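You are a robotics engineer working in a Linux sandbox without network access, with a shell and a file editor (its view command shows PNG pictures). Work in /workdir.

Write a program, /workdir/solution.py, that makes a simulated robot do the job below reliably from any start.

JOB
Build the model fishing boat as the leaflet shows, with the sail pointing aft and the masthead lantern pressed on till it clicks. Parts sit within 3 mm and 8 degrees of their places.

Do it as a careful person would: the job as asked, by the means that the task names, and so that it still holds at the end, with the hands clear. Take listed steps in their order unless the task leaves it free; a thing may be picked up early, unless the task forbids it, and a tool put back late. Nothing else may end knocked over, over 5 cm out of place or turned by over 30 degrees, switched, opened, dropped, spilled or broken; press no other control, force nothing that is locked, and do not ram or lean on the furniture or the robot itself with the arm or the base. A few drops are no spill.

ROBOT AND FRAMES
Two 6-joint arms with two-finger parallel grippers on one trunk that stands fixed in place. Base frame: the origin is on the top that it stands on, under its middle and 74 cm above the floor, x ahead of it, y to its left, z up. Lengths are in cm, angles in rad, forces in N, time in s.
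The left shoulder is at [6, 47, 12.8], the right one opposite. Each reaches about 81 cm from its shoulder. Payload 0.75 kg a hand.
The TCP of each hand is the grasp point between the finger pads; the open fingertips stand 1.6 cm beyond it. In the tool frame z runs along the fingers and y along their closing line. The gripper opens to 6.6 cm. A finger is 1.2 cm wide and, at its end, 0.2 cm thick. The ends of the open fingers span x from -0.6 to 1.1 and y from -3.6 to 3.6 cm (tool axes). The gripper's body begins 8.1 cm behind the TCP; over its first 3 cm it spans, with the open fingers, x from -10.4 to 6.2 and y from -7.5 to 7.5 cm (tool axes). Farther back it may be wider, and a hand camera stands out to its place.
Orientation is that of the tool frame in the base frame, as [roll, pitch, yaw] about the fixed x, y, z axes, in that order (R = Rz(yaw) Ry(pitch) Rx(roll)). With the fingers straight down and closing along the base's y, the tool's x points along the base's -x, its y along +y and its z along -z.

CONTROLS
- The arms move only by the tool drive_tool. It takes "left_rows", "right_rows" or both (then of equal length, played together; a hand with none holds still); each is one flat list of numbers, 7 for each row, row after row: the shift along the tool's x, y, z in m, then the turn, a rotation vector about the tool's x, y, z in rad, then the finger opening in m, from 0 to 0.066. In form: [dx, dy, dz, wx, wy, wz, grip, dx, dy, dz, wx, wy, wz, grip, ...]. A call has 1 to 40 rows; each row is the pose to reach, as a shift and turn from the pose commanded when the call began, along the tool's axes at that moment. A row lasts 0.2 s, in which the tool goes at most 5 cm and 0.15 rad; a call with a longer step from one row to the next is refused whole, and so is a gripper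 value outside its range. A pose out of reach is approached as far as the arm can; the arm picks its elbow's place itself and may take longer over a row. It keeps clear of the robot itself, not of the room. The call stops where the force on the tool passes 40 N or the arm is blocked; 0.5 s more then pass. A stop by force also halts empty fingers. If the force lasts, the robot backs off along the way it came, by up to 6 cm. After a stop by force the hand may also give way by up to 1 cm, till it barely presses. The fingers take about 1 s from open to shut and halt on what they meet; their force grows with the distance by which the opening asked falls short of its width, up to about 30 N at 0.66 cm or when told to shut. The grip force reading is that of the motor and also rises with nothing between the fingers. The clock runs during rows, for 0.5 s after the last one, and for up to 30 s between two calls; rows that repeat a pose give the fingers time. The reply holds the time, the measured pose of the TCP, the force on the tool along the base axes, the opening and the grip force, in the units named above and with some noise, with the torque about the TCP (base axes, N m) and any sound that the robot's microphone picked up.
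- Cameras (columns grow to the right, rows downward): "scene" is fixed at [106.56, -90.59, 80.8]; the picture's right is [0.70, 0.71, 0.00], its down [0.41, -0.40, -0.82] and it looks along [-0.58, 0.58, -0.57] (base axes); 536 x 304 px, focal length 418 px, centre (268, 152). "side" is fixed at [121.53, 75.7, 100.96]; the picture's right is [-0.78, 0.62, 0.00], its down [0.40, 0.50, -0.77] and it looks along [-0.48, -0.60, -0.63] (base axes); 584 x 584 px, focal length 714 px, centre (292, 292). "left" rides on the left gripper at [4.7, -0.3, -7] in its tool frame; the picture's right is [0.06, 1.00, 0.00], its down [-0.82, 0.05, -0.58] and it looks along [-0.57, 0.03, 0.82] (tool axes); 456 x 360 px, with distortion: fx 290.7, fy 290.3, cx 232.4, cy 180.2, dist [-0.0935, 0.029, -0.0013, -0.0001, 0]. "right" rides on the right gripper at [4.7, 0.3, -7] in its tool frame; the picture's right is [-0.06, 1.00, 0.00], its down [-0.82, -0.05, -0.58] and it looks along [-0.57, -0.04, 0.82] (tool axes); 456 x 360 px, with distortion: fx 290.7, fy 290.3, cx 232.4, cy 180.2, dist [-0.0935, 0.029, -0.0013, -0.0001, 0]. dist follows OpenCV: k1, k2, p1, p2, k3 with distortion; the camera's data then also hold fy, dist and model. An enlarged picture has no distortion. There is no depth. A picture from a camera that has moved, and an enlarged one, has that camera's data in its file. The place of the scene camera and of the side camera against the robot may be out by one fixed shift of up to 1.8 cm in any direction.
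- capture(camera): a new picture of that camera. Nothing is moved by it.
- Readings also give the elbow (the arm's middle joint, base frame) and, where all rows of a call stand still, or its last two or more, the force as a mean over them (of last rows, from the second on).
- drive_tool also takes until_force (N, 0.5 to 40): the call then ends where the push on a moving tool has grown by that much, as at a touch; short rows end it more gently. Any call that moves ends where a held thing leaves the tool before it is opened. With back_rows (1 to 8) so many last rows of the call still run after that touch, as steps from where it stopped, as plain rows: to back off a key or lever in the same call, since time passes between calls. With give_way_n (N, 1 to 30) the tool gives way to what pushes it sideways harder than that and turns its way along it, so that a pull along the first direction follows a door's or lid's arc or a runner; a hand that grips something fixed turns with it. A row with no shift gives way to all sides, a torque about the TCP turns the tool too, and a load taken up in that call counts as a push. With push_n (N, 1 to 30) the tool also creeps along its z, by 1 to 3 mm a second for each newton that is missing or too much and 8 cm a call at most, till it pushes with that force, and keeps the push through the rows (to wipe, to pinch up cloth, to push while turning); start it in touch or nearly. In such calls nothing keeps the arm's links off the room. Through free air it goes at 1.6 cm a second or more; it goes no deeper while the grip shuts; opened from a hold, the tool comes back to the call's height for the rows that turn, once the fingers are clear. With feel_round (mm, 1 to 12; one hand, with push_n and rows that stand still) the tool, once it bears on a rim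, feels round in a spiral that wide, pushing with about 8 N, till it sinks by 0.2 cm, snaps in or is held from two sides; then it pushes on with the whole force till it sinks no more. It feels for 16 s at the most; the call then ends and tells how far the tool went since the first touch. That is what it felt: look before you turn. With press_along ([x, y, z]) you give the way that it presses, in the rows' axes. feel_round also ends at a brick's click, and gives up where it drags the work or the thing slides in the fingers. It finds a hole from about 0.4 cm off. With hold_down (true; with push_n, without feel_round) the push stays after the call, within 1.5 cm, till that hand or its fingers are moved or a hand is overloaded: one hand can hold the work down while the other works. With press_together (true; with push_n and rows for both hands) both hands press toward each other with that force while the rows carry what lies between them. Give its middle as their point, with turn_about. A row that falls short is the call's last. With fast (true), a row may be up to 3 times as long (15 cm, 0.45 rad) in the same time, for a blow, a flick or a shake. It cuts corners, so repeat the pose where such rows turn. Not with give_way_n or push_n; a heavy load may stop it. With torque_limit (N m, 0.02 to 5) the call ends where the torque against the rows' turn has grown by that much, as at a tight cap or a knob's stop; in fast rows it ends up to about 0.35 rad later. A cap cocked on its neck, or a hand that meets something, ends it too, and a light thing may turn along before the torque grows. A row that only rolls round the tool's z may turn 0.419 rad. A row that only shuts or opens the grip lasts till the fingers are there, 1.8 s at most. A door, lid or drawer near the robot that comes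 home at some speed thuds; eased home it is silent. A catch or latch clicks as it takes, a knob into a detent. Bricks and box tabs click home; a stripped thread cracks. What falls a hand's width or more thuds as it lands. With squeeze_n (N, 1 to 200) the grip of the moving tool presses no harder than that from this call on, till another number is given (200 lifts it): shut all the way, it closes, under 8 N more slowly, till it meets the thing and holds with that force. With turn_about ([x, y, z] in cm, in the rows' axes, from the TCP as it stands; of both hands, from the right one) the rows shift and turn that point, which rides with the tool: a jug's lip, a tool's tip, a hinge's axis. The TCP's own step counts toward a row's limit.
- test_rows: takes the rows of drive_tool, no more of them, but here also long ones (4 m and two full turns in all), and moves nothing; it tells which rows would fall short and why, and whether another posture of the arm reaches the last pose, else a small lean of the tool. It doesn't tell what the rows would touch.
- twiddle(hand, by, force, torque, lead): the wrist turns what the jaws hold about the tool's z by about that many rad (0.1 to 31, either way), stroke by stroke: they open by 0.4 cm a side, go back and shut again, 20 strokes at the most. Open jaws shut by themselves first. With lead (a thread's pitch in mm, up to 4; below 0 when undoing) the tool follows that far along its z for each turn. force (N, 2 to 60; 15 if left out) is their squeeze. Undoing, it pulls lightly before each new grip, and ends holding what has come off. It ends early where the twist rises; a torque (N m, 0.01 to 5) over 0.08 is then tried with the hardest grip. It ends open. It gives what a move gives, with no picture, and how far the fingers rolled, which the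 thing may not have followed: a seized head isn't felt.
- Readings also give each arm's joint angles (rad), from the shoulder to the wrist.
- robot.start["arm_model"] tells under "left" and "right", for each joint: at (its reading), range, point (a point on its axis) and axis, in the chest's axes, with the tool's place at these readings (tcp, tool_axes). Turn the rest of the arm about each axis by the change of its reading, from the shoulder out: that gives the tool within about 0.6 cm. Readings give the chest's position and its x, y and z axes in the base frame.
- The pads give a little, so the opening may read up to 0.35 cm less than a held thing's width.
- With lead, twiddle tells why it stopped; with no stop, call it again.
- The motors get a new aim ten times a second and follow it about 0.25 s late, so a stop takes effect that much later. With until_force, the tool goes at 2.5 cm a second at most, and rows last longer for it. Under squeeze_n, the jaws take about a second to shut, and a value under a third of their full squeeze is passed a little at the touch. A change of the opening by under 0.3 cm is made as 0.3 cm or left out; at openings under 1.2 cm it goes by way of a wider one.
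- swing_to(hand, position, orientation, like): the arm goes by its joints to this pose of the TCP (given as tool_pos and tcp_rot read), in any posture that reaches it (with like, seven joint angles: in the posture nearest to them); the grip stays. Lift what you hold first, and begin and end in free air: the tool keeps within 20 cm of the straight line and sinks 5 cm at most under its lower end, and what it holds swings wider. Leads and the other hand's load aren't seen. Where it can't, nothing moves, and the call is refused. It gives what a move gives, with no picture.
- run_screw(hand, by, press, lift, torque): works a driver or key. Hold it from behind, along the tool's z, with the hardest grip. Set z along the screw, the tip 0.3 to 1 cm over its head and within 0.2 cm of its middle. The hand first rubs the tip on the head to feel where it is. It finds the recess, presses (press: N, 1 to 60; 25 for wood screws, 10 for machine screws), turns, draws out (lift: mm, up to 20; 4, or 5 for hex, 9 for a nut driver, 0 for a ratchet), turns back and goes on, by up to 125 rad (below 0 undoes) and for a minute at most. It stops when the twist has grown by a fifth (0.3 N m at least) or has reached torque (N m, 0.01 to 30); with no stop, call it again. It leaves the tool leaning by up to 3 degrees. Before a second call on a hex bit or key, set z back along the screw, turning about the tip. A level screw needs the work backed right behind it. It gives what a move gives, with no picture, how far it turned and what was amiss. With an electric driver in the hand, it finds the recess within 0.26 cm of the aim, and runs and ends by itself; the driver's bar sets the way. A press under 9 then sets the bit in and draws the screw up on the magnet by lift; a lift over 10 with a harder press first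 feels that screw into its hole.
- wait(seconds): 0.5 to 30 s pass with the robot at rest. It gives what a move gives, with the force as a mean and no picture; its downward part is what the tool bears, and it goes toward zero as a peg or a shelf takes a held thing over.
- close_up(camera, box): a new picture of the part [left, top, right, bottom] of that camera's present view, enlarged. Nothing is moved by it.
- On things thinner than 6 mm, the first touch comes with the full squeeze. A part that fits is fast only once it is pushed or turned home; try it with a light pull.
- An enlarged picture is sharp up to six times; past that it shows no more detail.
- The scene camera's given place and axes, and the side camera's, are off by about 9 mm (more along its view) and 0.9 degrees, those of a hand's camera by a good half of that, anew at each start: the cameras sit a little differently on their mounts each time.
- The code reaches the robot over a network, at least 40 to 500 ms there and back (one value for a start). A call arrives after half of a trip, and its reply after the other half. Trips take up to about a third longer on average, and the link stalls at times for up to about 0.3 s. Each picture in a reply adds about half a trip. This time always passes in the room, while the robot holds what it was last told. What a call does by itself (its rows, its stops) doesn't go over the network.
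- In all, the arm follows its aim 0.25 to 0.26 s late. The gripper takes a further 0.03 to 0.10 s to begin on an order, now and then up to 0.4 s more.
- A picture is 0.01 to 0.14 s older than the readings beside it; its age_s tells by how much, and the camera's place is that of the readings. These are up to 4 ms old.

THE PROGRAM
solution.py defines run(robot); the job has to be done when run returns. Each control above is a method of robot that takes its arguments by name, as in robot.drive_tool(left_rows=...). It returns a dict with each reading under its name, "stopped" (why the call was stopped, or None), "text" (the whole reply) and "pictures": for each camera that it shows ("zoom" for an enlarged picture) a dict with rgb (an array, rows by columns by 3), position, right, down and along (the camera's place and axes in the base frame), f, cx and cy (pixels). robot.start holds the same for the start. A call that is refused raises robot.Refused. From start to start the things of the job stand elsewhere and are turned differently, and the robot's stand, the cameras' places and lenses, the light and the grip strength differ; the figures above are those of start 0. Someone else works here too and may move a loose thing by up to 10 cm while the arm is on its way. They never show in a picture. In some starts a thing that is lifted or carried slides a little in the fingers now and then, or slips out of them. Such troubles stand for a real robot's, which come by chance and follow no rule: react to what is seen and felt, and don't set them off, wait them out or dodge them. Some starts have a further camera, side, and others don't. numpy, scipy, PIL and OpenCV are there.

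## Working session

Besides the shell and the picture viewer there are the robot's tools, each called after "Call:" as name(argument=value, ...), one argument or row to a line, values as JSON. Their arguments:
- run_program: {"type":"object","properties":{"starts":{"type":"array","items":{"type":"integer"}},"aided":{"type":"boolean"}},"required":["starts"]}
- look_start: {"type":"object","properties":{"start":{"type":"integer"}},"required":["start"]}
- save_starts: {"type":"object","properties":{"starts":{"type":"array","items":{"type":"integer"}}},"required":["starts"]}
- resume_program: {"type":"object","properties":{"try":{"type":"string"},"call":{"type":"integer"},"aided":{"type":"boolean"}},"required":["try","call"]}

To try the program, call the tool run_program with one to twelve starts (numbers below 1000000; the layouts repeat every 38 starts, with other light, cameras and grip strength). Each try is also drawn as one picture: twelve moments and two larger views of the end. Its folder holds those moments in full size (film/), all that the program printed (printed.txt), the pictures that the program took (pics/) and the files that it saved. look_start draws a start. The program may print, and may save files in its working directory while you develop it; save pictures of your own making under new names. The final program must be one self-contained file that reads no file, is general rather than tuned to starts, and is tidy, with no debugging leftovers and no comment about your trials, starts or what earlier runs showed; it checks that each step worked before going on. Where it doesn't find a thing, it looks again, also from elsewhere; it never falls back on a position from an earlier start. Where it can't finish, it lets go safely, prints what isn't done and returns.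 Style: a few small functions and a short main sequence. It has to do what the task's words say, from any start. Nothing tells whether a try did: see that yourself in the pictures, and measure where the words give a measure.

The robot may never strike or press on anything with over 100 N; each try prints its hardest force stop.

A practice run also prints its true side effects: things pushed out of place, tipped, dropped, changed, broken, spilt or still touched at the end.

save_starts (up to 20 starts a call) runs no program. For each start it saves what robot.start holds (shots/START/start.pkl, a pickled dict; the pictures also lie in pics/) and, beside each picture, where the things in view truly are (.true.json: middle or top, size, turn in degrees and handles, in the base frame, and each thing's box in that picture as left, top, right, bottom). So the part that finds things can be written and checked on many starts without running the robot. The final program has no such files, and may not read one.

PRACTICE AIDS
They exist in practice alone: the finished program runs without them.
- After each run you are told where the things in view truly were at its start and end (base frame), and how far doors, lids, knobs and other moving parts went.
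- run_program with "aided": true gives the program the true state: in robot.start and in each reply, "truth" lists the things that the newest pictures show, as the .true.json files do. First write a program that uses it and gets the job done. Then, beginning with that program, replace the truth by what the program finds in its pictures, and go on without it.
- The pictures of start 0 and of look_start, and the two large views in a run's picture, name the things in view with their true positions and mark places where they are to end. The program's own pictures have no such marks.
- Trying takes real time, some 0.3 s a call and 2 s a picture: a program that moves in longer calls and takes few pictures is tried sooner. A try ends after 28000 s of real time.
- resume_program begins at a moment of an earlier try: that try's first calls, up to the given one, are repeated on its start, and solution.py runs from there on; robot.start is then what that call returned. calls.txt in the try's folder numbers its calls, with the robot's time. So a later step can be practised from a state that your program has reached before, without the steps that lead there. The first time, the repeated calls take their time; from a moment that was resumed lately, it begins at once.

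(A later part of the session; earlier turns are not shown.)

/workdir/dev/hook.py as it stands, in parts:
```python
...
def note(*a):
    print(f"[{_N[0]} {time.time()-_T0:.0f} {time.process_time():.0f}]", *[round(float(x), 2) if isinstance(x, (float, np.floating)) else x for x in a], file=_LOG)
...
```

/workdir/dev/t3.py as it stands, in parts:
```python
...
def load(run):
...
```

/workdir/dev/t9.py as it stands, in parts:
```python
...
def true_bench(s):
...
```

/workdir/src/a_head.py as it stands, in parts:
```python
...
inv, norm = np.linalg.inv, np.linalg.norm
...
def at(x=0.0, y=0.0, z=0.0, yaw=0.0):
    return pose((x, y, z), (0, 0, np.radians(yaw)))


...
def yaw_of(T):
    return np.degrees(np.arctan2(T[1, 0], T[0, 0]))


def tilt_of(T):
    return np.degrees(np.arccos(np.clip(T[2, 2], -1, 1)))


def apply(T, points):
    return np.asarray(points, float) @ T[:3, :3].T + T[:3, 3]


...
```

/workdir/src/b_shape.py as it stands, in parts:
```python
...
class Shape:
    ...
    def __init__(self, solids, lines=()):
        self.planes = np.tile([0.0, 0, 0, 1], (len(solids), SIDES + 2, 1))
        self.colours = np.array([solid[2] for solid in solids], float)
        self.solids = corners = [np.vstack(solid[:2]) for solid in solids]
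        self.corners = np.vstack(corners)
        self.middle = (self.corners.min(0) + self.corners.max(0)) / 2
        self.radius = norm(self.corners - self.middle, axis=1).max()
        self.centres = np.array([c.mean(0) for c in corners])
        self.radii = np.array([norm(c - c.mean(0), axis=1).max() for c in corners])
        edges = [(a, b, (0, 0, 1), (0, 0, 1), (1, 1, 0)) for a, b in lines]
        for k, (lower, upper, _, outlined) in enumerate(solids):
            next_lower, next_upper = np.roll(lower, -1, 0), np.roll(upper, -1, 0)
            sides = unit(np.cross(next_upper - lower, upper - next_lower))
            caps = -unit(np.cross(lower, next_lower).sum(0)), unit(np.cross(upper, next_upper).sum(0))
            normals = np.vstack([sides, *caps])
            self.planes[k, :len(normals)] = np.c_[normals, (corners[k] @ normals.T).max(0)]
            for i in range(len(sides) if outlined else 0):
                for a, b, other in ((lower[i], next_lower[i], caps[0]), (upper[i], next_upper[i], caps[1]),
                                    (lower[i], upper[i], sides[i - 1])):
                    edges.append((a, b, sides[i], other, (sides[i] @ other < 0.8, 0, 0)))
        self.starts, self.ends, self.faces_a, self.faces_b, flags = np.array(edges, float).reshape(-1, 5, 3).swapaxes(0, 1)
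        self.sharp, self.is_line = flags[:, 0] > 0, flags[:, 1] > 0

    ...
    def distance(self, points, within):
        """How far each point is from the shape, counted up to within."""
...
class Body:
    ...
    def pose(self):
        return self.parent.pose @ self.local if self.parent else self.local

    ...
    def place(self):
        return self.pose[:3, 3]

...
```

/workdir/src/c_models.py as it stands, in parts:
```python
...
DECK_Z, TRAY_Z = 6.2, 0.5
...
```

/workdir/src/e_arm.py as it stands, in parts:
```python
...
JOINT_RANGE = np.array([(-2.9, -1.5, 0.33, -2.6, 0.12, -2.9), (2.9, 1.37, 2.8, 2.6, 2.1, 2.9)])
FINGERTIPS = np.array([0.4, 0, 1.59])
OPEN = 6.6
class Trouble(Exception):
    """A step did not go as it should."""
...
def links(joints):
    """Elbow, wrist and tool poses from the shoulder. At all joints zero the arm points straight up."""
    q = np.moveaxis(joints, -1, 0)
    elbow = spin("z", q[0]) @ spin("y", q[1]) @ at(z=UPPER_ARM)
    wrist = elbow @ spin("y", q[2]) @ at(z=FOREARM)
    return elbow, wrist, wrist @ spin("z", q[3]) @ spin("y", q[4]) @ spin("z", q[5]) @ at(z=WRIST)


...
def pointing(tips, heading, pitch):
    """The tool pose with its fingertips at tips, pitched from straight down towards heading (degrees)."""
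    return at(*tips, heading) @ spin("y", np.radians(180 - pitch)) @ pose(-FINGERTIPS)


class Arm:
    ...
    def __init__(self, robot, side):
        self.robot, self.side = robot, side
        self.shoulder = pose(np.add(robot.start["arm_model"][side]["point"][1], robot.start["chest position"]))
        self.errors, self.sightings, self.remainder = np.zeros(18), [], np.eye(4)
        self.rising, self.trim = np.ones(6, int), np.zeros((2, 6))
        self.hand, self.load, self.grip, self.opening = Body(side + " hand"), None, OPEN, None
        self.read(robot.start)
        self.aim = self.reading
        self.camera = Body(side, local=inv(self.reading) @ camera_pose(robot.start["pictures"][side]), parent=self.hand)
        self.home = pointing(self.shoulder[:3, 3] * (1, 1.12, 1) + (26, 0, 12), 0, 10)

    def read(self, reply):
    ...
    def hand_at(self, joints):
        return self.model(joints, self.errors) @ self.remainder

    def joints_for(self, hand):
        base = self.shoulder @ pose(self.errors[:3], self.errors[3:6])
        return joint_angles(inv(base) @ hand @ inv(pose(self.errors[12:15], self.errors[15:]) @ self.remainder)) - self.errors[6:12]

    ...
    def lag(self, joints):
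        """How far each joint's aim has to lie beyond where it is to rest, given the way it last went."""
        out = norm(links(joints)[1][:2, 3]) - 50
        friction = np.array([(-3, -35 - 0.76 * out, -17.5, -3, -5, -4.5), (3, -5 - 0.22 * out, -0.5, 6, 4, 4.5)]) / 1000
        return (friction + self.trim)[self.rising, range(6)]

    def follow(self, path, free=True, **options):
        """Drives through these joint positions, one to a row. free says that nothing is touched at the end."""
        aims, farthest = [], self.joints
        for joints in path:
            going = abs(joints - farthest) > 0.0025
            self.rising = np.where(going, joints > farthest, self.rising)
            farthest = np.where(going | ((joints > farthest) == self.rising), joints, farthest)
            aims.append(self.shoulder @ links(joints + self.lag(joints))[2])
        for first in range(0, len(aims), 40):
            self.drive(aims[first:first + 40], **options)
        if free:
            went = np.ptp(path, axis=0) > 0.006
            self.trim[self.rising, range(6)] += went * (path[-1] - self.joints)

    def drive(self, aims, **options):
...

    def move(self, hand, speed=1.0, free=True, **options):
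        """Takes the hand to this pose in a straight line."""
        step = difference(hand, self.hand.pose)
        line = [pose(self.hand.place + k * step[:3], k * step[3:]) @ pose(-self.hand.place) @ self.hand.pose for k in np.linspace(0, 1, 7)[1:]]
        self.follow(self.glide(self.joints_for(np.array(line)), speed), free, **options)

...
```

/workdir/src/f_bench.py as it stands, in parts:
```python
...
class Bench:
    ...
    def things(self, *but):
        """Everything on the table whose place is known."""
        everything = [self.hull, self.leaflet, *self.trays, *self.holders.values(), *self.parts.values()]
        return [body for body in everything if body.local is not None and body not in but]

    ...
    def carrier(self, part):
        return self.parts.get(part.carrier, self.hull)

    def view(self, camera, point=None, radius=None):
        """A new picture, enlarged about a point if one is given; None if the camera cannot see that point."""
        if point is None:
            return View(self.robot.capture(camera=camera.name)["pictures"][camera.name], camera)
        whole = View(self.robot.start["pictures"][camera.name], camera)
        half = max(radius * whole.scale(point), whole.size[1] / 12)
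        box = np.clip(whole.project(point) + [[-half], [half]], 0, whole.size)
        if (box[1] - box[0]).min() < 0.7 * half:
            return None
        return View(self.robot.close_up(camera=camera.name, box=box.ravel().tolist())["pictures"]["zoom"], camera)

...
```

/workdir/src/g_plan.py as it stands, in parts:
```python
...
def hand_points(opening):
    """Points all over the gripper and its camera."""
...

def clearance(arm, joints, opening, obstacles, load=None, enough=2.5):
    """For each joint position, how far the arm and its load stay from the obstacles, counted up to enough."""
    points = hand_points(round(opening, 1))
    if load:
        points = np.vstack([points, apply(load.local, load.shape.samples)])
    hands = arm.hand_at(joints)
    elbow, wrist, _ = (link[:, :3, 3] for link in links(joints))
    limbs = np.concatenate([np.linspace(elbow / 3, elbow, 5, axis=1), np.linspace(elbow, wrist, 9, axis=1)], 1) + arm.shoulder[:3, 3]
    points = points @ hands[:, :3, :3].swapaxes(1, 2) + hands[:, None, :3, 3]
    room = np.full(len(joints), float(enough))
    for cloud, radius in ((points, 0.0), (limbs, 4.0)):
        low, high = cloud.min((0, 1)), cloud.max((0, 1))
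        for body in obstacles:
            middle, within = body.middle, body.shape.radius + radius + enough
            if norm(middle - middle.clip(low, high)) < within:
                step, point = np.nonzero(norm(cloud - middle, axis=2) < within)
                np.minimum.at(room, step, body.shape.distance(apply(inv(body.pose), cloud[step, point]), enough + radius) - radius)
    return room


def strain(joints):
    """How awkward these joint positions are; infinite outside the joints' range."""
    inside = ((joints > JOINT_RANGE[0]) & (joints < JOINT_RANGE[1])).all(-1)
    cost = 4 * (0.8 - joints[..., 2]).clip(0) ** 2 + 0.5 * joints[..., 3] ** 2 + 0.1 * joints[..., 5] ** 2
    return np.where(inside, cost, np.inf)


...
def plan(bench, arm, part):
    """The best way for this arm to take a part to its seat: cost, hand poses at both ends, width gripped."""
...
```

View /workdir/tmp/lay.png

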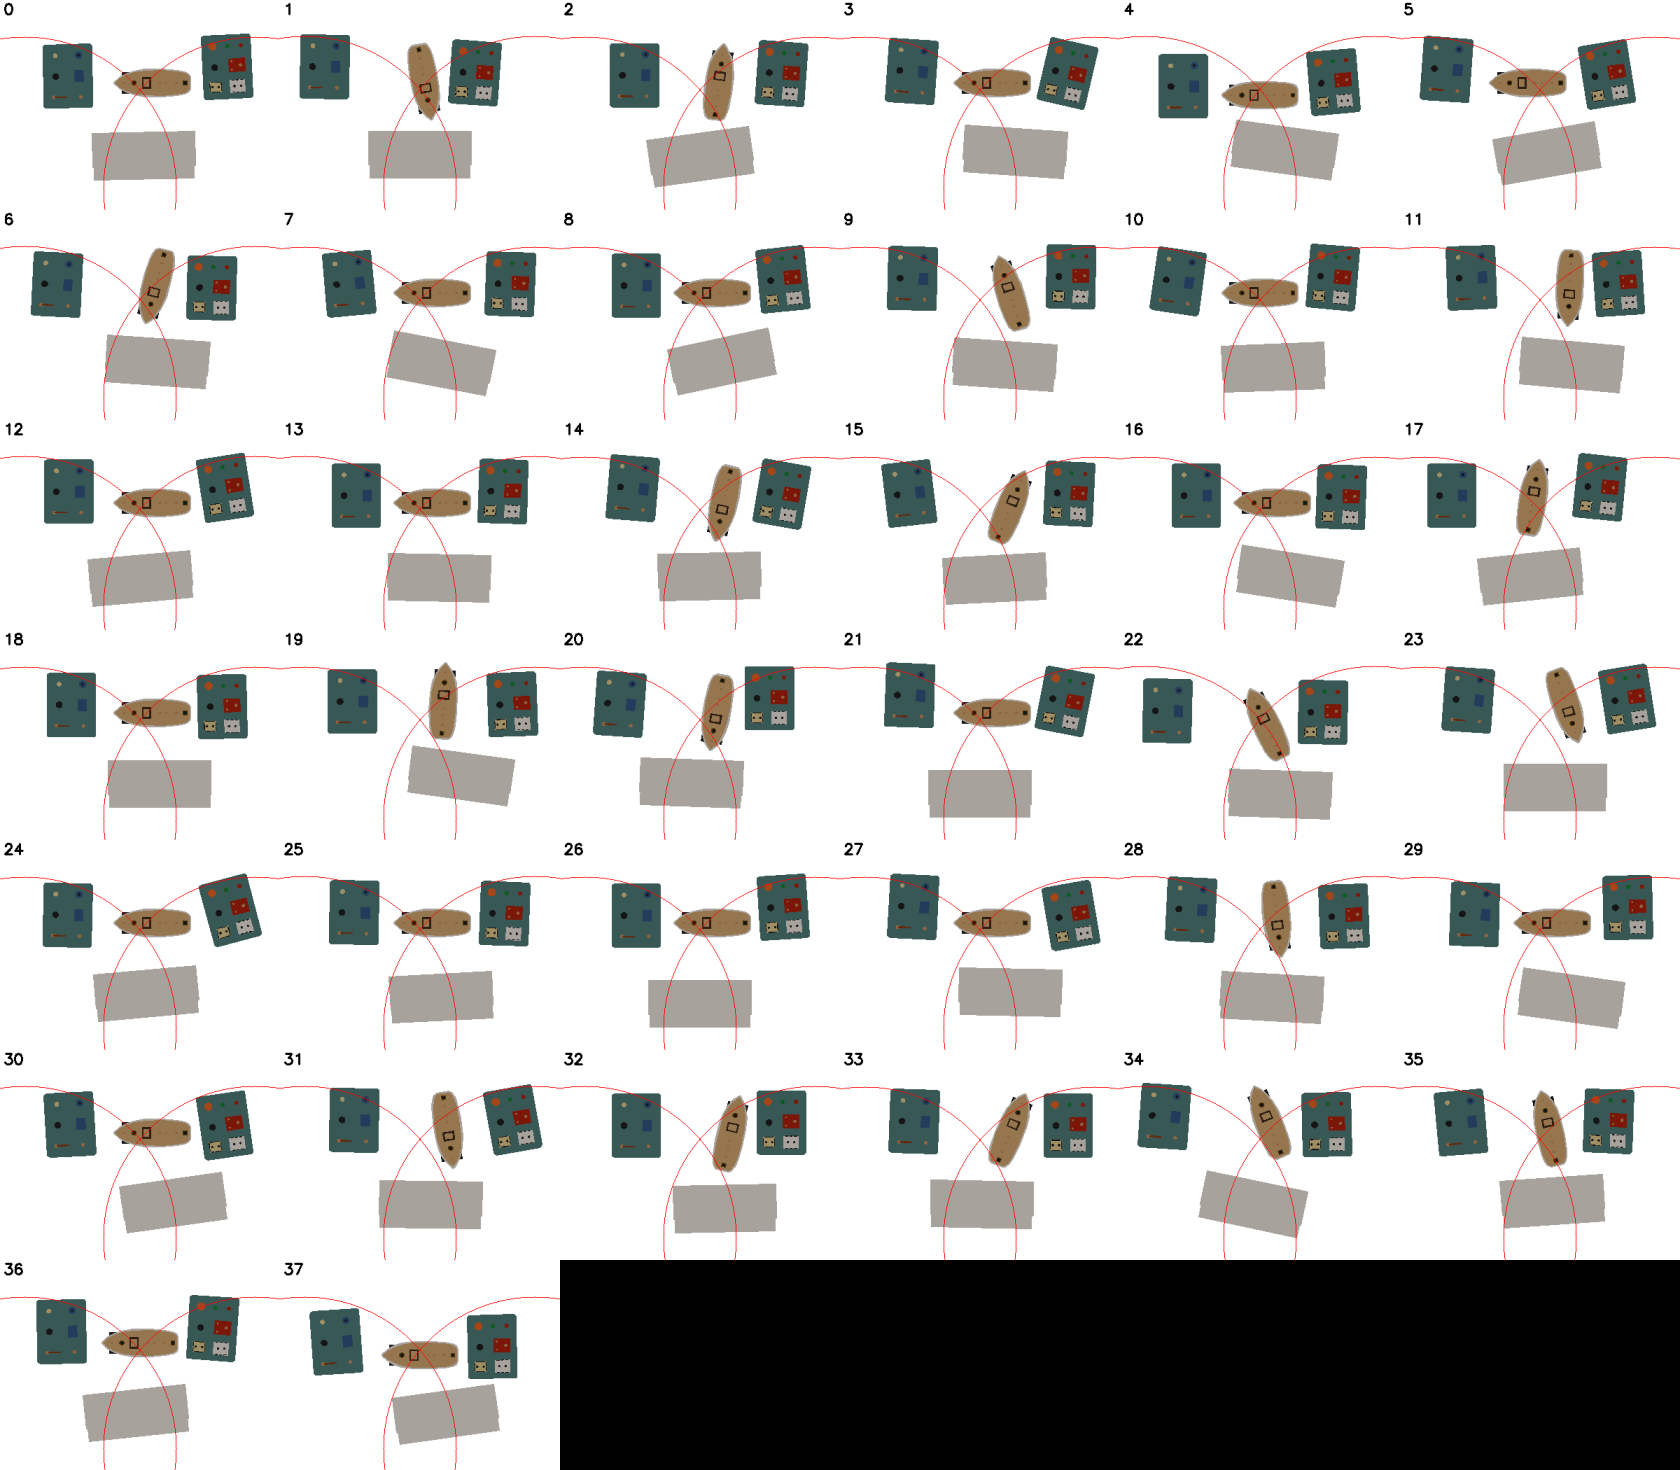

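```bash
cd /workdir && python - <<'E'
import re
def sub(f,a,b,n=1):
    s=open(f).read(); assert a in s,(f,a); open(f,'w').write(s.replace(a,b,n))
sub('src/b_shape.py',"        self.planes = np.tile(","        self.recipe = solids\n        self.planes = np.tile(")
# arm: pushes
sub('src/e_arm.py',"FINGERTIPS =","JOINT_STIFFNESS = np.array([4300, 26500, 22700, 7800, 3700, 1040])  # N cm / rad\nFINGERTIPS =")
sub('src/e_arm.py','''    def follow(self, path, free=True, **options):
        """Drives through these joint positions, one to a row. free says that nothing is touched at the end."""
        aims, farthest = [], self.joints
        for joints in path:
''','''    def give(self, joints):
        """How far each joint's aim has to lead for the fingertips to push straight down with one newton."""
        tips = self.hand_at(joints + 0.001 * np.eye(7, 6)) @ pose(FINGERTIPS)
        return (tips[6, 2, 3] - tips[:6, 2, 3]) / 0.001 / JOINT_STIFFNESS

    def follow(self, path, push=None):
        """Drives through these joint positions, one to a row: in free air, or ending with a downward push (N)."""
        aims, farthest = [], self.joints
        for joints, self.push in zip(path, np.linspace(self.push, push or 0, len(path) + 1)[1:]):
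''')
sub('src/e_arm.py','''            aims.append(self.shoulder @ links(joints + self.lag(joints))[2])
        for first in range(0, len(aims), 40):
            self.drive(aims[first:first + 40], **options)
        if free:
''','''            aims.append(self.shoulder @ links(joints + self.lag(joints) + self.push * self.give(joints))[2])
        for first in range(0, len(aims), 40):
            self.drive(aims[first:first + 40])
        if push is None:
''')
sub('src/e_arm.py',"def move(self, hand, speed=1.0, free=True, **options):","def move(self, hand, speed=1.0, push=None):")
sub('src/e_arm.py',"speed), free, **options)","speed), push)")
sub('src/e_arm.py',"self.rising, self.trim = np.ones(6, int), np.zeros((2, 6))\n        self.hand,","self.rising, self.trim, self.push = np.ones(6, int), np.zeros((2, 6)), 0.0\n        self.hand,")
# plan: room()
s=open('src/g_plan.py').read()
a=s.index("def clearance"); b=s.index("def strain")
s=s[:a]+'''def room(clouds, obstacles, enough):
    """For each cloud of points, how far it stays from the obstacles, counted up to enough."""
    gaps = np.full(len(clouds), float(enough))
    low, high = clouds.min((0, 1)), clouds.max((0, 1))
    for body in obstacles:
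        middle, within = body.middle, body.shape.radius + enough
        if norm(middle - middle.clip(low, high)) < within:
            cloud, point = np.nonzero(norm(clouds - middle, axis=2) < within)
            np.minimum.at(gaps, cloud, body.shape.distance(apply(inv(body.pose), clouds[cloud, point]), enough))
    return gaps


def carried(poses, points):
    return points @ poses[:, :3, :3].swapaxes(1, 2) + poses[:, None, :3, 3]


def clearance(arm, joints, opening, obstacles, load=None, enough=2.5):
    """For each joint position, how far the arm and its load stay from the obstacles, counted up to enough."""
    points = hand_points(round(opening, 1))
    if load:
        points = np.vstack([points, apply(load.local, load.shape.samples)])
    elbow, wrist, _ = (link[:, :3, 3] for link in links(joints))
    limbs = np.concatenate([np.linspace(elbow / 3, elbow, 5, axis=1), np.linspace(elbow, wrist, 9, axis=1)], 1)
    return np.minimum(room(carried(arm.hand_at(joints), points), obstacles, enough),
                      room(limbs + arm.shoulder[:3, 3], obstacles, enough + 4) - 4)


'''+s[b:]
s+='''

def hull_route(bench):
    """Poses that take the hull, clear of everything, to where each arm reaches the seats of its parts."""
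    hull = bench.hull
    rim = np.vstack([np.linspace(corners, np.roll(corners, 1, 0), count, endpoint=False).reshape(-1, 3)
                     for corners, count in ((hull.shape.solids[0][:4], 6), (hull.shape.solids[2][::2], 1))])

    def crowding(places):
        return (2.5 - room(carried(np.array([at(x, y, 0.5, yaw) for x, y, yaw in places]), rim), bench.things(hull), 2.5)) ** 2

    bow = np.sign(bench.parts["foremast"].place[1])
    goals = np.array(list(itertools.product(np.arange(38, 52, 1.5), np.arange(-6, 7, 1.5), bow * np.arange(68, 95, 6))))
    costs = 2 * crowding(goals)
    for part in bench.parts.values():
        seats = np.array([apply(at(x, y, 0, yaw), part.seat[:3, 3] + (-4.5, 0, 0) * (part.carrier == "roof")) for x, y, yaw in goals])
        costs += (norm((seats - bench.nearest_arm(part).shoulder[:3, 3])[:, :2], axis=1) - 56).clip(0) ** 2 / 60 * (part.carrier != "foremast")
    goal = goals[costs.argmin()]
    start = np.array([*hull.place[:2], goal[2] + (yaw_of(hull.pose) - goal[2] + 180) % 360 - 180])
    vias = [(start + goal) / 2 + (x, y, k * (goal - start)[2]) for x, y, k in itertools.product((-3, 0, 3, 6), (-6, -3, 0, 3, 6), (-0.4, 0, 0.4))]
    route = min((np.vstack([np.linspace(start, via, 8, endpoint=False), np.linspace(via, goal, 9)]) for via in vias),
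                key=lambda way: crowding(way).sum() + 0.2 * norm(np.diff(way, axis=0) * (1, 1, 0.1), axis=1).sum())
    note("route", start, route[8], goal, costs.min(), 2.5 - crowding(route) ** 0.5)
    return np.array([at(x, y, 0, yaw) for x, y, yaw in route])


def hull_grasp(bench, route):
    """The arm and the grasp on the hatch frame that get farthest along the route; the width gripped; how far."""
    options = []
    for arm, heading, pitch in itertools.product(bench.arms, (90, 270), (4, 12, 20, 28, 35, 42)):
        grasp = pointing((2.4, 0, DECK_Z + 0.15 + 0.5 * np.sin(np.radians(pitch))), heading, pitch)
        joints = arm.joints_for(at(z=2) @ route @ grasp)
        costs = np.where(clearance(arm, joints, 5, bench.things(bench.hull)) > 1.5, strain(joints), np.inf)
        reached = np.argmax(np.r_[costs, np.inf] > 3)
        if reached > 1:
            options.append((costs[:reached].max() + ((pitch - 15) / 25) ** 2 - reached, arm, grasp, reached))
    if not options:
        raise Trouble("neither arm can take hold of the hull")
    return min(options, key=lambda option: option[0])[1:]
'''
s=s.replace("part.seat[:3, 3] + (-4.5, 0, 0) * (part.carrier == \"roof\")","part.seat[:3, 3]").replace(' * (part.carrier != "foremast")',' * (part.carrier == "hull")')
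open('src/g_plan.py','w').write(s)
sub('src/f_bench.py',"    def view(self, camera,","""    def nearest_arm(self, body):
        return min(self.arms, key=lambda arm: norm(body.place - arm.shoulder[:3, 3]))

    def view(self, camera,""")
E
cat > dev/t13.py <<'E'
from t9 import *
import ld
ld.note=print
for s in range(38)[int(sys.argv[1])::2]:
    b=true_bench(s); t=time.time(); np.set_printoptions(precision=1)
    r=hull_route(b); out=''
    while len(r)>1:
        try: a,g,n=hull_grasp(b,r)
        except Trouble as e: out+=' FAIL'; break
        out+=f' {a.side} p{180-tilt_of(g):.0f} n{n}'; r=r[n-1:]
    t=time.time()-t; b.hull.local=r[-1]
    for p in b.parts.values():
        a=b.nearest_arm(p); c,take,put,_=plan(b,a,p)
        out+=f' {p.name[:3]} {c:.1f}'+(f'/{180-tilt_of(put):.0f}' if put is not None else '')
        p.parent=b.carrier(p); p.local=p.seat
    print(s,out,round(t,1),flush=True)
E
(python dev/t13.py 0 > tmp/a.txt & python dev/t13.py 1 > tmp/b.txt; wait); cat tmp/a.txt tmp/b.txt | sed 's/2.5 //g'
```

```text
route [49. -5. 90.] [45. -1. 79.] [41.  3. 68.] 1.0652000490703797 [2.5]
0  right p28 n4 left p28 n14 cab 1.4/12 whe 0.7/12 roo 2.5/12 red 2.1/20 gre 2.7/20 lif 4.7/12 fun 0.1/20 sai 0.9/35 hat 1.3/20 cap 2.0/4 for 0.0/12 bar 1.8/12 mas 1.6/12 0.6
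route [49.4 -7.8 -7. ] [42.2 -0.1 60.5] [41.   1.5 68. ] 1.6795448775108692 [2.4 2.4 2.4 2.1]
2  right p35 n5 left p28 n13 cab 1.3/12 whe 0.5/12 roo 2.3/12 red 2.0/12 gre 2.5/20 lif 4.5/12 fun 0.1/20 sai 1.2/35 hat 1.3/20 cap 2.0/4 for 0.0/12 bar 2.0/20 mas 1.7/12 0.9
route [44.  0. 90.] [4 2.2 85. ] [41.   4.5 80. ] 1.4624058236329338 [2.5]
4  left p20 n17 cab 1.9/20 whe 1.4/20 roo 3.4/28 red 2.7/28 gre 3.9/35 lif 4.9/12 fun 0.1/20 sai 1.2/35 hat 1.2/20 cap 2.0/4 for 0.0/12 bar 1.8/12 mas 1.6/12 0.6
route [ 51.6  -6.3 165. ] [41.8  2.9 93.9] [38.  6. 86.] 0.9943965620166627 [2.3]
6  right p42 n6 FAIL cab 2.4/28 whe 1.4/28 roo 3.4/28 red 2.7/28 gre 3.4/28 lif 5.0/20 fun 0.1/20 sai 1.1/35 hat 1.3/20 cap 2.0/4 for 0.0/12 bar 1.8/12 mas 1.6/4 0.7
route [49. -5. 90.] [45.8 -79. ] [4 0.  68. ] 2.210321462362157 [2.5]
8  left p42 n17 cab 1.7/20 whe 0.8/20 roo 2.7/20 red 2.1/20 gre 2.8/28 lif 4.6/12 fun 0.1/20 sai 1.6/41 hat 1.4/20 cap 2.1/4 for 0.0/20 bar 2.0/20 mas 1.9/20 0.6
route [49.  0. 90.] [43.5  3.  82. ] [38.  6. 74.] 0.5971019579005401 [2.3]
10  left p28 n17 cab 1.6/20 whe 0.7/20 roo 2.6/20 red 2.7/28 gre 3.4/28 lif 5.1/20 fun 0.1/20 sai 0.6/28 hat 1.3/20 cap 2.0/4 for 0.0/12 bar 1.8/12 mas 1.6/12 0.4
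route [49. -5. 90.] [44.2 -1.  79. ] [39.5  3.  68. ] 0.8692966069855468 [2.5]
12  left p42 n17 cab 1.4/12 whe 0.6/12 roo 2.4/12 red 2.1/20 gre 2.5/20 lif 4.6/12 fun 0.1/20 sai 0.8/35 hat 1.2/20 cap 2.0/4 for 0.0/12 bar 1.9/12 mas 1.6/12 0.5
route [ 48.7  -9.6 168. ] [ 44.1  -3.3 118. ] [39.5  3.  68. ] 0.9857525588688498 [2.3]
14  right p28 n11 left p20 n7 cab 1.2/12 whe 0.5/12 roo 2.3/12 red 2.1/20 gre 2.5/20 lif 4.5/12 fun 0.1/20 sai 0.9/35 hat 1.3/20 cap 2.0/4 for 0.0/12 bar 2.0/20 mas 1.7/12 0.6
route [49. -5. 90.] [45.  -79. ] [41.  0. 68.] 1.8921416711349746 [2.5]
16  FAIL cab 2.3/20 whe 1.0/20 roo 2.7/20 red 2.7/28 gre 3.0/20 lif 4.5/12 fun 0.1/20 sai 1.5/41 hat 1.3/20 cap 2.0/4 for 0.0/20 bar 2.0/20 mas 1.8/20 0.4
route [49. -5. 90.] [43.5 -1.  85. ] [38.  3. 80.] 1.4039123866873753 [2.2]
18  left p42 n17 cab 1.7/20 whe 0.8/20 roo 2.7/20 red 2.1/20 gre 2.8/28 lif 4.5/12 fun 0.1/20 sai 1.2/35 hat 1.3/20 cap 2.0/4 for 0.0/12 bar 1.8/12 mas 1.6/12 0.5
route [ 49.   -6.8 170. ] [ 45.   -1.1 119. ] [41.   4.5 68. ] 0.8968197254371967 [2.5]
20  right p28 n12 left p28 n6 cab 1.6/20 whe 0.7/20 roo 2.7/12 red 2.2/20 gre 3.2/28 lif 5.1/20 fun 0.1/20 sai 0.9/35 hat 1.3/20 cap 2.0/4 for 0.0/12 bar 1.8/12 mas 1.6/12 0.8
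route [44.6 -2.4 25. ] [41.3  1.8 46.5] [38.  6. 68.] 0.35428817832418563 [2.5]
22  left p28 n17 cab 1.6/20 whe 0.7/20 roo 2.6/20 red 2.2/20 gre 3.6/28 lif 4.6/12 fun 0.1/20 sai 0.5/28 hat 1.3/20 cap 2.0/4 for 0.0/12 bar 1.7/4 mas 1.5/4 0.5
route [49. -5. 90.] [43.5 -0.2 88. ] [38.   4.5 86. ] 1.070338594082618 [2.5]
24  FAIL cab 1.5/12 whe 0.9/12 roo 2.7/12 red 2.1/20 gre 2.5/20 lif 4.5/12 fun 0.1/20 sai 1.2/35 hat 1.1/20 cap 2.0/4 for 0.0/12 bar 1.8/12 mas 1.6/12 0.6
route [49. -5. 90.] [43.5 -79. ] [38.  0. 68.] 1.427051365772975 [2.5]
26  left p42 n17 cab 1.2/4 whe 0.5/12 roo 2.3/4 red 1.8/12 gre 1.9/12 lif 4.7/12 fun 0.1/20 sai 1.3/35 hat 1.2/20 cap 2.0/4 for 0.0/12 bar 1.9/12 mas 1.6/12 0.3
route [ 50.5  -6.9 186. ] [ 45.  -2. 127.] [39.5  3.  68. ] 0.8640263855646679 [2.5]
28  right p35 n11 left p20 n7 cab 1.3/12 whe 0.6/12 roo 2.4/12 red 2.1/20 gre 2.5/20 lif 4.5/12 fun 0.1/20 sai 0.9/35 hat 1.3/20 cap 2.0/4 for 0.0/12 bar 2.0/20 mas 1.6/12 0.6
route [49. -5. 90.] [43.5 -1.  85. ] [38.  3. 80.] 1.373992721386487 [2.2]
30  left p42 n17 cab 4.2/41 whe 2.2/35 roo 4.1/35 red 2.1/20 gre 2.8/28 lif 5.0/20 fun 0.1/20 sai 1.1/35 hat 1.2/20 cap 2.0/4 for 0.0/12 bar 1.8/12 mas 1.6/12 0.5
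route [ 48.9 -12.7 -13. ] [44.2 -6.3 27.5] [39.5  0.  68. ] 1.6344506118414575 [2.5]
32  right p42 n11 left p28 n7 cab 1.3/12 whe 0.5/12 roo 2.3/12 red 2.1/20 gre 2.7/20 lif 4.5/12 fun 0.1/20 sai 1.4/41 hat 1.2/20 cap 2.0/4 for 0.0/12 bar 2.0/20 mas 1.7/12 0.7
route [53.6 -3.4 22. ] [45.8  1.3 48. ] [38.  6. 74.] 0.5539215477815953 [2.4]
34  left p42 n14 left p12 n4 cab 1.6/12 whe 0.8/20 roo 2.6/12 red 2.2/20 gre 2.9/20 lif 4.8/12 fun 0.1/20 sai 0.7/28 hat 1.3/20 cap 2.0/4 for 0.0/12 bar 1.8/12 mas 1.6/12 0.7
route [49.  0. 90.] [44.2  3.  85. ] [39.5  6.  80. ] 1.0784441610733313 [2.4]
36  left p28 n17 cab 1.7/20 whe 0.8/20 roo 2.7/20 red 2.3/20 gre 3.0/28 lif 5.1/20 fun 0.1/20 sai 0.9/35 hat 1.2/20 cap 2.0/4 for 0.0/12 bar 1.8/12 mas 1.6/12 0.7
route [ 49.3  -1.9 190. ] [ 44.4   5.  132. ] [39.5  6.  74. ] 0.8021656874223272 [2.5]
1  left p28 n12 left p12 n6 cab 1.6/20 whe 0.7/20 roo 2.6/20 red 2.3/20 gre 3.1/28 lif 5.2/20 fun 0.1/20 sai 0.8/28 hat 1.3/20 cap 2.0/4 for 0.0/12 bar 1.8/12 mas 1.6/12 0.7
route [49. -5. 90.] [45. -1. 82.] [41.  3. 74.] 1.36186808739826 [2.5]
3  left p42 n17 cab inf whe 4.4/47 roo 5.3/41 red 4.1/41 gre 8.9/55 lif inf fun 0.4/28 sai 1.3/35 hat 1.3/20 cap 2.0/4 for 0.0/12 bar 2.0/20 mas 1.6/12 0.4
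route [49.  5. 90.] [43.5  5.5 88. ] [38.  6. 86.] 0.9541682725610907 [2.4]
5  left p20 n17 cab 1.7/20 whe 0.9/20 roo 2.8/20 red 2.2/20 gre 2.8/28 lif 4.8/12 fun 0.1/20 sai 1.1/35 hat 1.3/20 cap 2.0/4 for 0.0/12 bar 1.8/12 mas 1.6/12 0.6
route [49. -5. 90.] [44.2 -1.  85. ] [39.5  3.  80. ] 1.4176010951738143 [2.4]
7  FAIL cab 1.4/12 whe 0.7/12 roo 2.4/12 red 2.1/20 gre 2.4/20 lif 4.5/12 fun 0.1/20 sai 1.3/35 hat 1.3/20 cap 2.0/4 for 0.0/12 bar 1.8/12 mas 1.6/12 0.7
route [ 49.1 -12.1  17. ] [44.3 -4.5 45.5] [39.5  3.  74. ] 1.1274915951797426 [2.5]
9  right p35 n6 left p35 n12 cab 1.7/20 whe 0.8/20 roo 2.7/20 red 2.1/20 gre 3.4/28 lif 4.6/12 fun 0.1/20 sai 1.1/35 hat 1.2/20 cap 2.0/4 for 0.0/12 bar 2.0/20 mas 1.6/12 0.8
route [ 50.9 -12.1 177. ] [ 45.2  -4.5 125.5] [39.5  3.  74. ] 1.1961438221132936 [2.3]
11  right p42 n7 FAIL cab 3.5/35 whe 2.1/35 roo 4.1/35 red 3.3/35 gre 4.6/35 lif 5.8/28 fun 0.1/20 sai 1.0/35 hat 1.2/20 cap 2.0/4 for 0.0/12 bar 2.0/20 mas 1.6/12 0.8
route [49. -5. 90.] [44.2 -79. ] [39.5  0.  68. ] 1.640649554464998 [2.5]
13  left p42 n17 cab 1.2/12 whe 0.5/12 roo 2.3/12 red 1.8/12 gre 2.2/20 lif 4.5/12 fun 0.1/20 sai 1.4/41 hat 1.2/20 cap 2.0/4 for 0.0/12 bar 2.0/20 mas 1.7/12 0.4
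route [ 47.6 -1-22. ] [45.8 -7.8 26. ] [38.  3. 74.] 0.9454427297693317 [2.4]
15  right p35 n11 left p28 n7 cab 1.3/12 whe 0.5/12 roo 2.3/12 red 2.1/20 gre 2.4/20 lif 4.5/12 fun 0.1/20 sai 0.9/35 hat 1.2/20 cap 2.0/4 for 0.0/12 bar 1.8/12 mas 1.6/12 0.5
route [51.3  2.8 -9. ] [42.4  4.4 65.7] [39.5  6.  74. ] 0.8043826790542886 [2.5]
17  FAIL cab 1.6/20 whe 0.7/20 roo 2.6/20 red 2.3/20 gre 3.1/28 lif 5.4/20 fun 0.1/20 sai 0.7/28 hat 1.3/20 cap 2.0/4 for 0.0/12 bar 1.8/12 mas 1.6/4 0.5
route [54.  -9.6 -3. ] [46.  -1.  66.3] [44.   1.5 74. ] 2.468989655329351 [2.4]
19  FAIL cab inf whe inf roo inf red 7.7/55 gre inf lif inf fun 0.7/28 sai 2.0/41 hat 1.3/20 cap 2.0/4 for 0.0/20 bar 2.0/20 mas 1.8/20 0.5
route [49. -5. 90.] [43.5 -0.2 79. ] [38.   4.5 68. ] 0.4515677763976078 [2.5]
21  left p42 n17 cab 1.3/12 whe 0.5/12 roo 2.3/12 red 2.1/20 gre 2.6/20 lif 4.5/12 fun 0.1/20 sai 0.5/28 hat 1.2/20 cap 2.0/4 for 0.0/12 bar 2.1/20 mas 1.7/12 0.6
route [ 51.8 -10.9 198. ] [ 45.6  -3.2 133. ] [39.5  4.5 68. ] 0.6268457579661348 [2.5]
23  right p42 n11 FAIL cab 1.7/20 whe 0.9/20 roo 2.7/20 red 2.7/28 gre 3.7/28 lif 4.6/12 fun 0.1/20 sai 0.7/28 hat 1.2/20 cap 2.0/4 for 0.0/12 bar 2.0/20 mas 1.6/12 0.8
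route [49. -5. 90.] [44.2 -1.8 79. ] [39.5  1.5 68. ] 1.2193457135184733 [2.5]
25  left p42 n17 cab 1.7/20 whe 0.7/12 roo 2.3/12 red 2.1/20 gre 2.5/20 lif 4.5/12 fun 0.1/20 sai 1.0/35 hat 1.2/20 cap 2.0/4 for 0.0/12 bar 2.0/20 mas 1.6/12 0.5
route [49. -5. 90.] [44.2 -1.  85. ] [39.5  3.  80. ] 1.3942639537352646 [2.5]
27  left p42 n17 cab 3.2/35 whe 2.2/35 roo 3.5/28 red 3.3/35 gre 4.7/35 lif 5.0/20 fun 0.1/20 sai 1.4/35 hat 1.1/20 cap 2.0/4 for 0.0/12 bar 2.1/20 mas 1.7/12 0.4
route [49. -5. 90.] [44.2 -1.8 79. ] [39.5  1.5 68. ] 1.311899353827462 [2.3]
29  left p42 n17 cab 2.9/28 whe 1.4/28 roo 3.3/28 red 3.0/28 gre 3.1/28 lif 5.0/20 fun 0.1/20 sai 1.1/35 hat 1.2/20 cap 2.0/4 for 0.0/12 bar 2.0/12 mas 1.6/12 0.3
route [ 50.1 -11.5 188. ] [ 45.5  -5.  128. ] [41.   1.5 68. ] 1.4243520810581798 [2.4]
31  right p28 n12 FAIL cab 1.3/12 whe 0.6/12 roo 2.4/12 red 2.0/12 gre 2.5/20 lif 4.5/12 fun 0.1/20 sai 1.2/35 hat 1.3/20 cap 2.0/4 for 0.0/12 bar 2.0/20 mas 1.7/12 0.8
route [ 50.4 -12.7 -22. ] [42.7  0.4 59. ] [41.   1.5 68. ] 1.4157931839355633 [2.5]
33  right p35 n6 left p28 n12 cab 1.3/12 whe 0.6/12 roo 2.4/12 red 2.0/12 gre 2.5/20 lif 4.5/12 fun 0.1/20 sai 1.3/35 hat 1.2/20 cap 2.0/4 for 0.0/12 bar 2.0/20 mas 1.7/12 1.0
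route [50.9 -3.7 12. ] [42.2  4.2 73.2] [39.5  6.  80. ] 1.0547794467905[2.4]
35  left p42 n17 cab 1.7/20 whe 0.8/20 roo 2.7/20 red 2.7/28 gre 3.4/28 lif 5.0/20 fun 0.1/20 sai 0.9/35 hat 1.3/20 cap 2.0/4 for 0.0/12 bar 1.8/12 mas 1.6/4 0.6
route [44.  0. 90.] [41.8  3.  79. ] [39.5  6.  68. ] 0.6626954044319031 [2.3]
37  left p20 n17 cab 3.1/35 whe 1.4/28 roo 3.3/28 red 2.7/28 gre 4.5/35 lif 5.1/20 fun 0.1/20 sai 0.4/28 hat 1.3/20 cap 2.0/4 for 0.0/12 bar 1.8/12 mas 1.6/12 0.6
```

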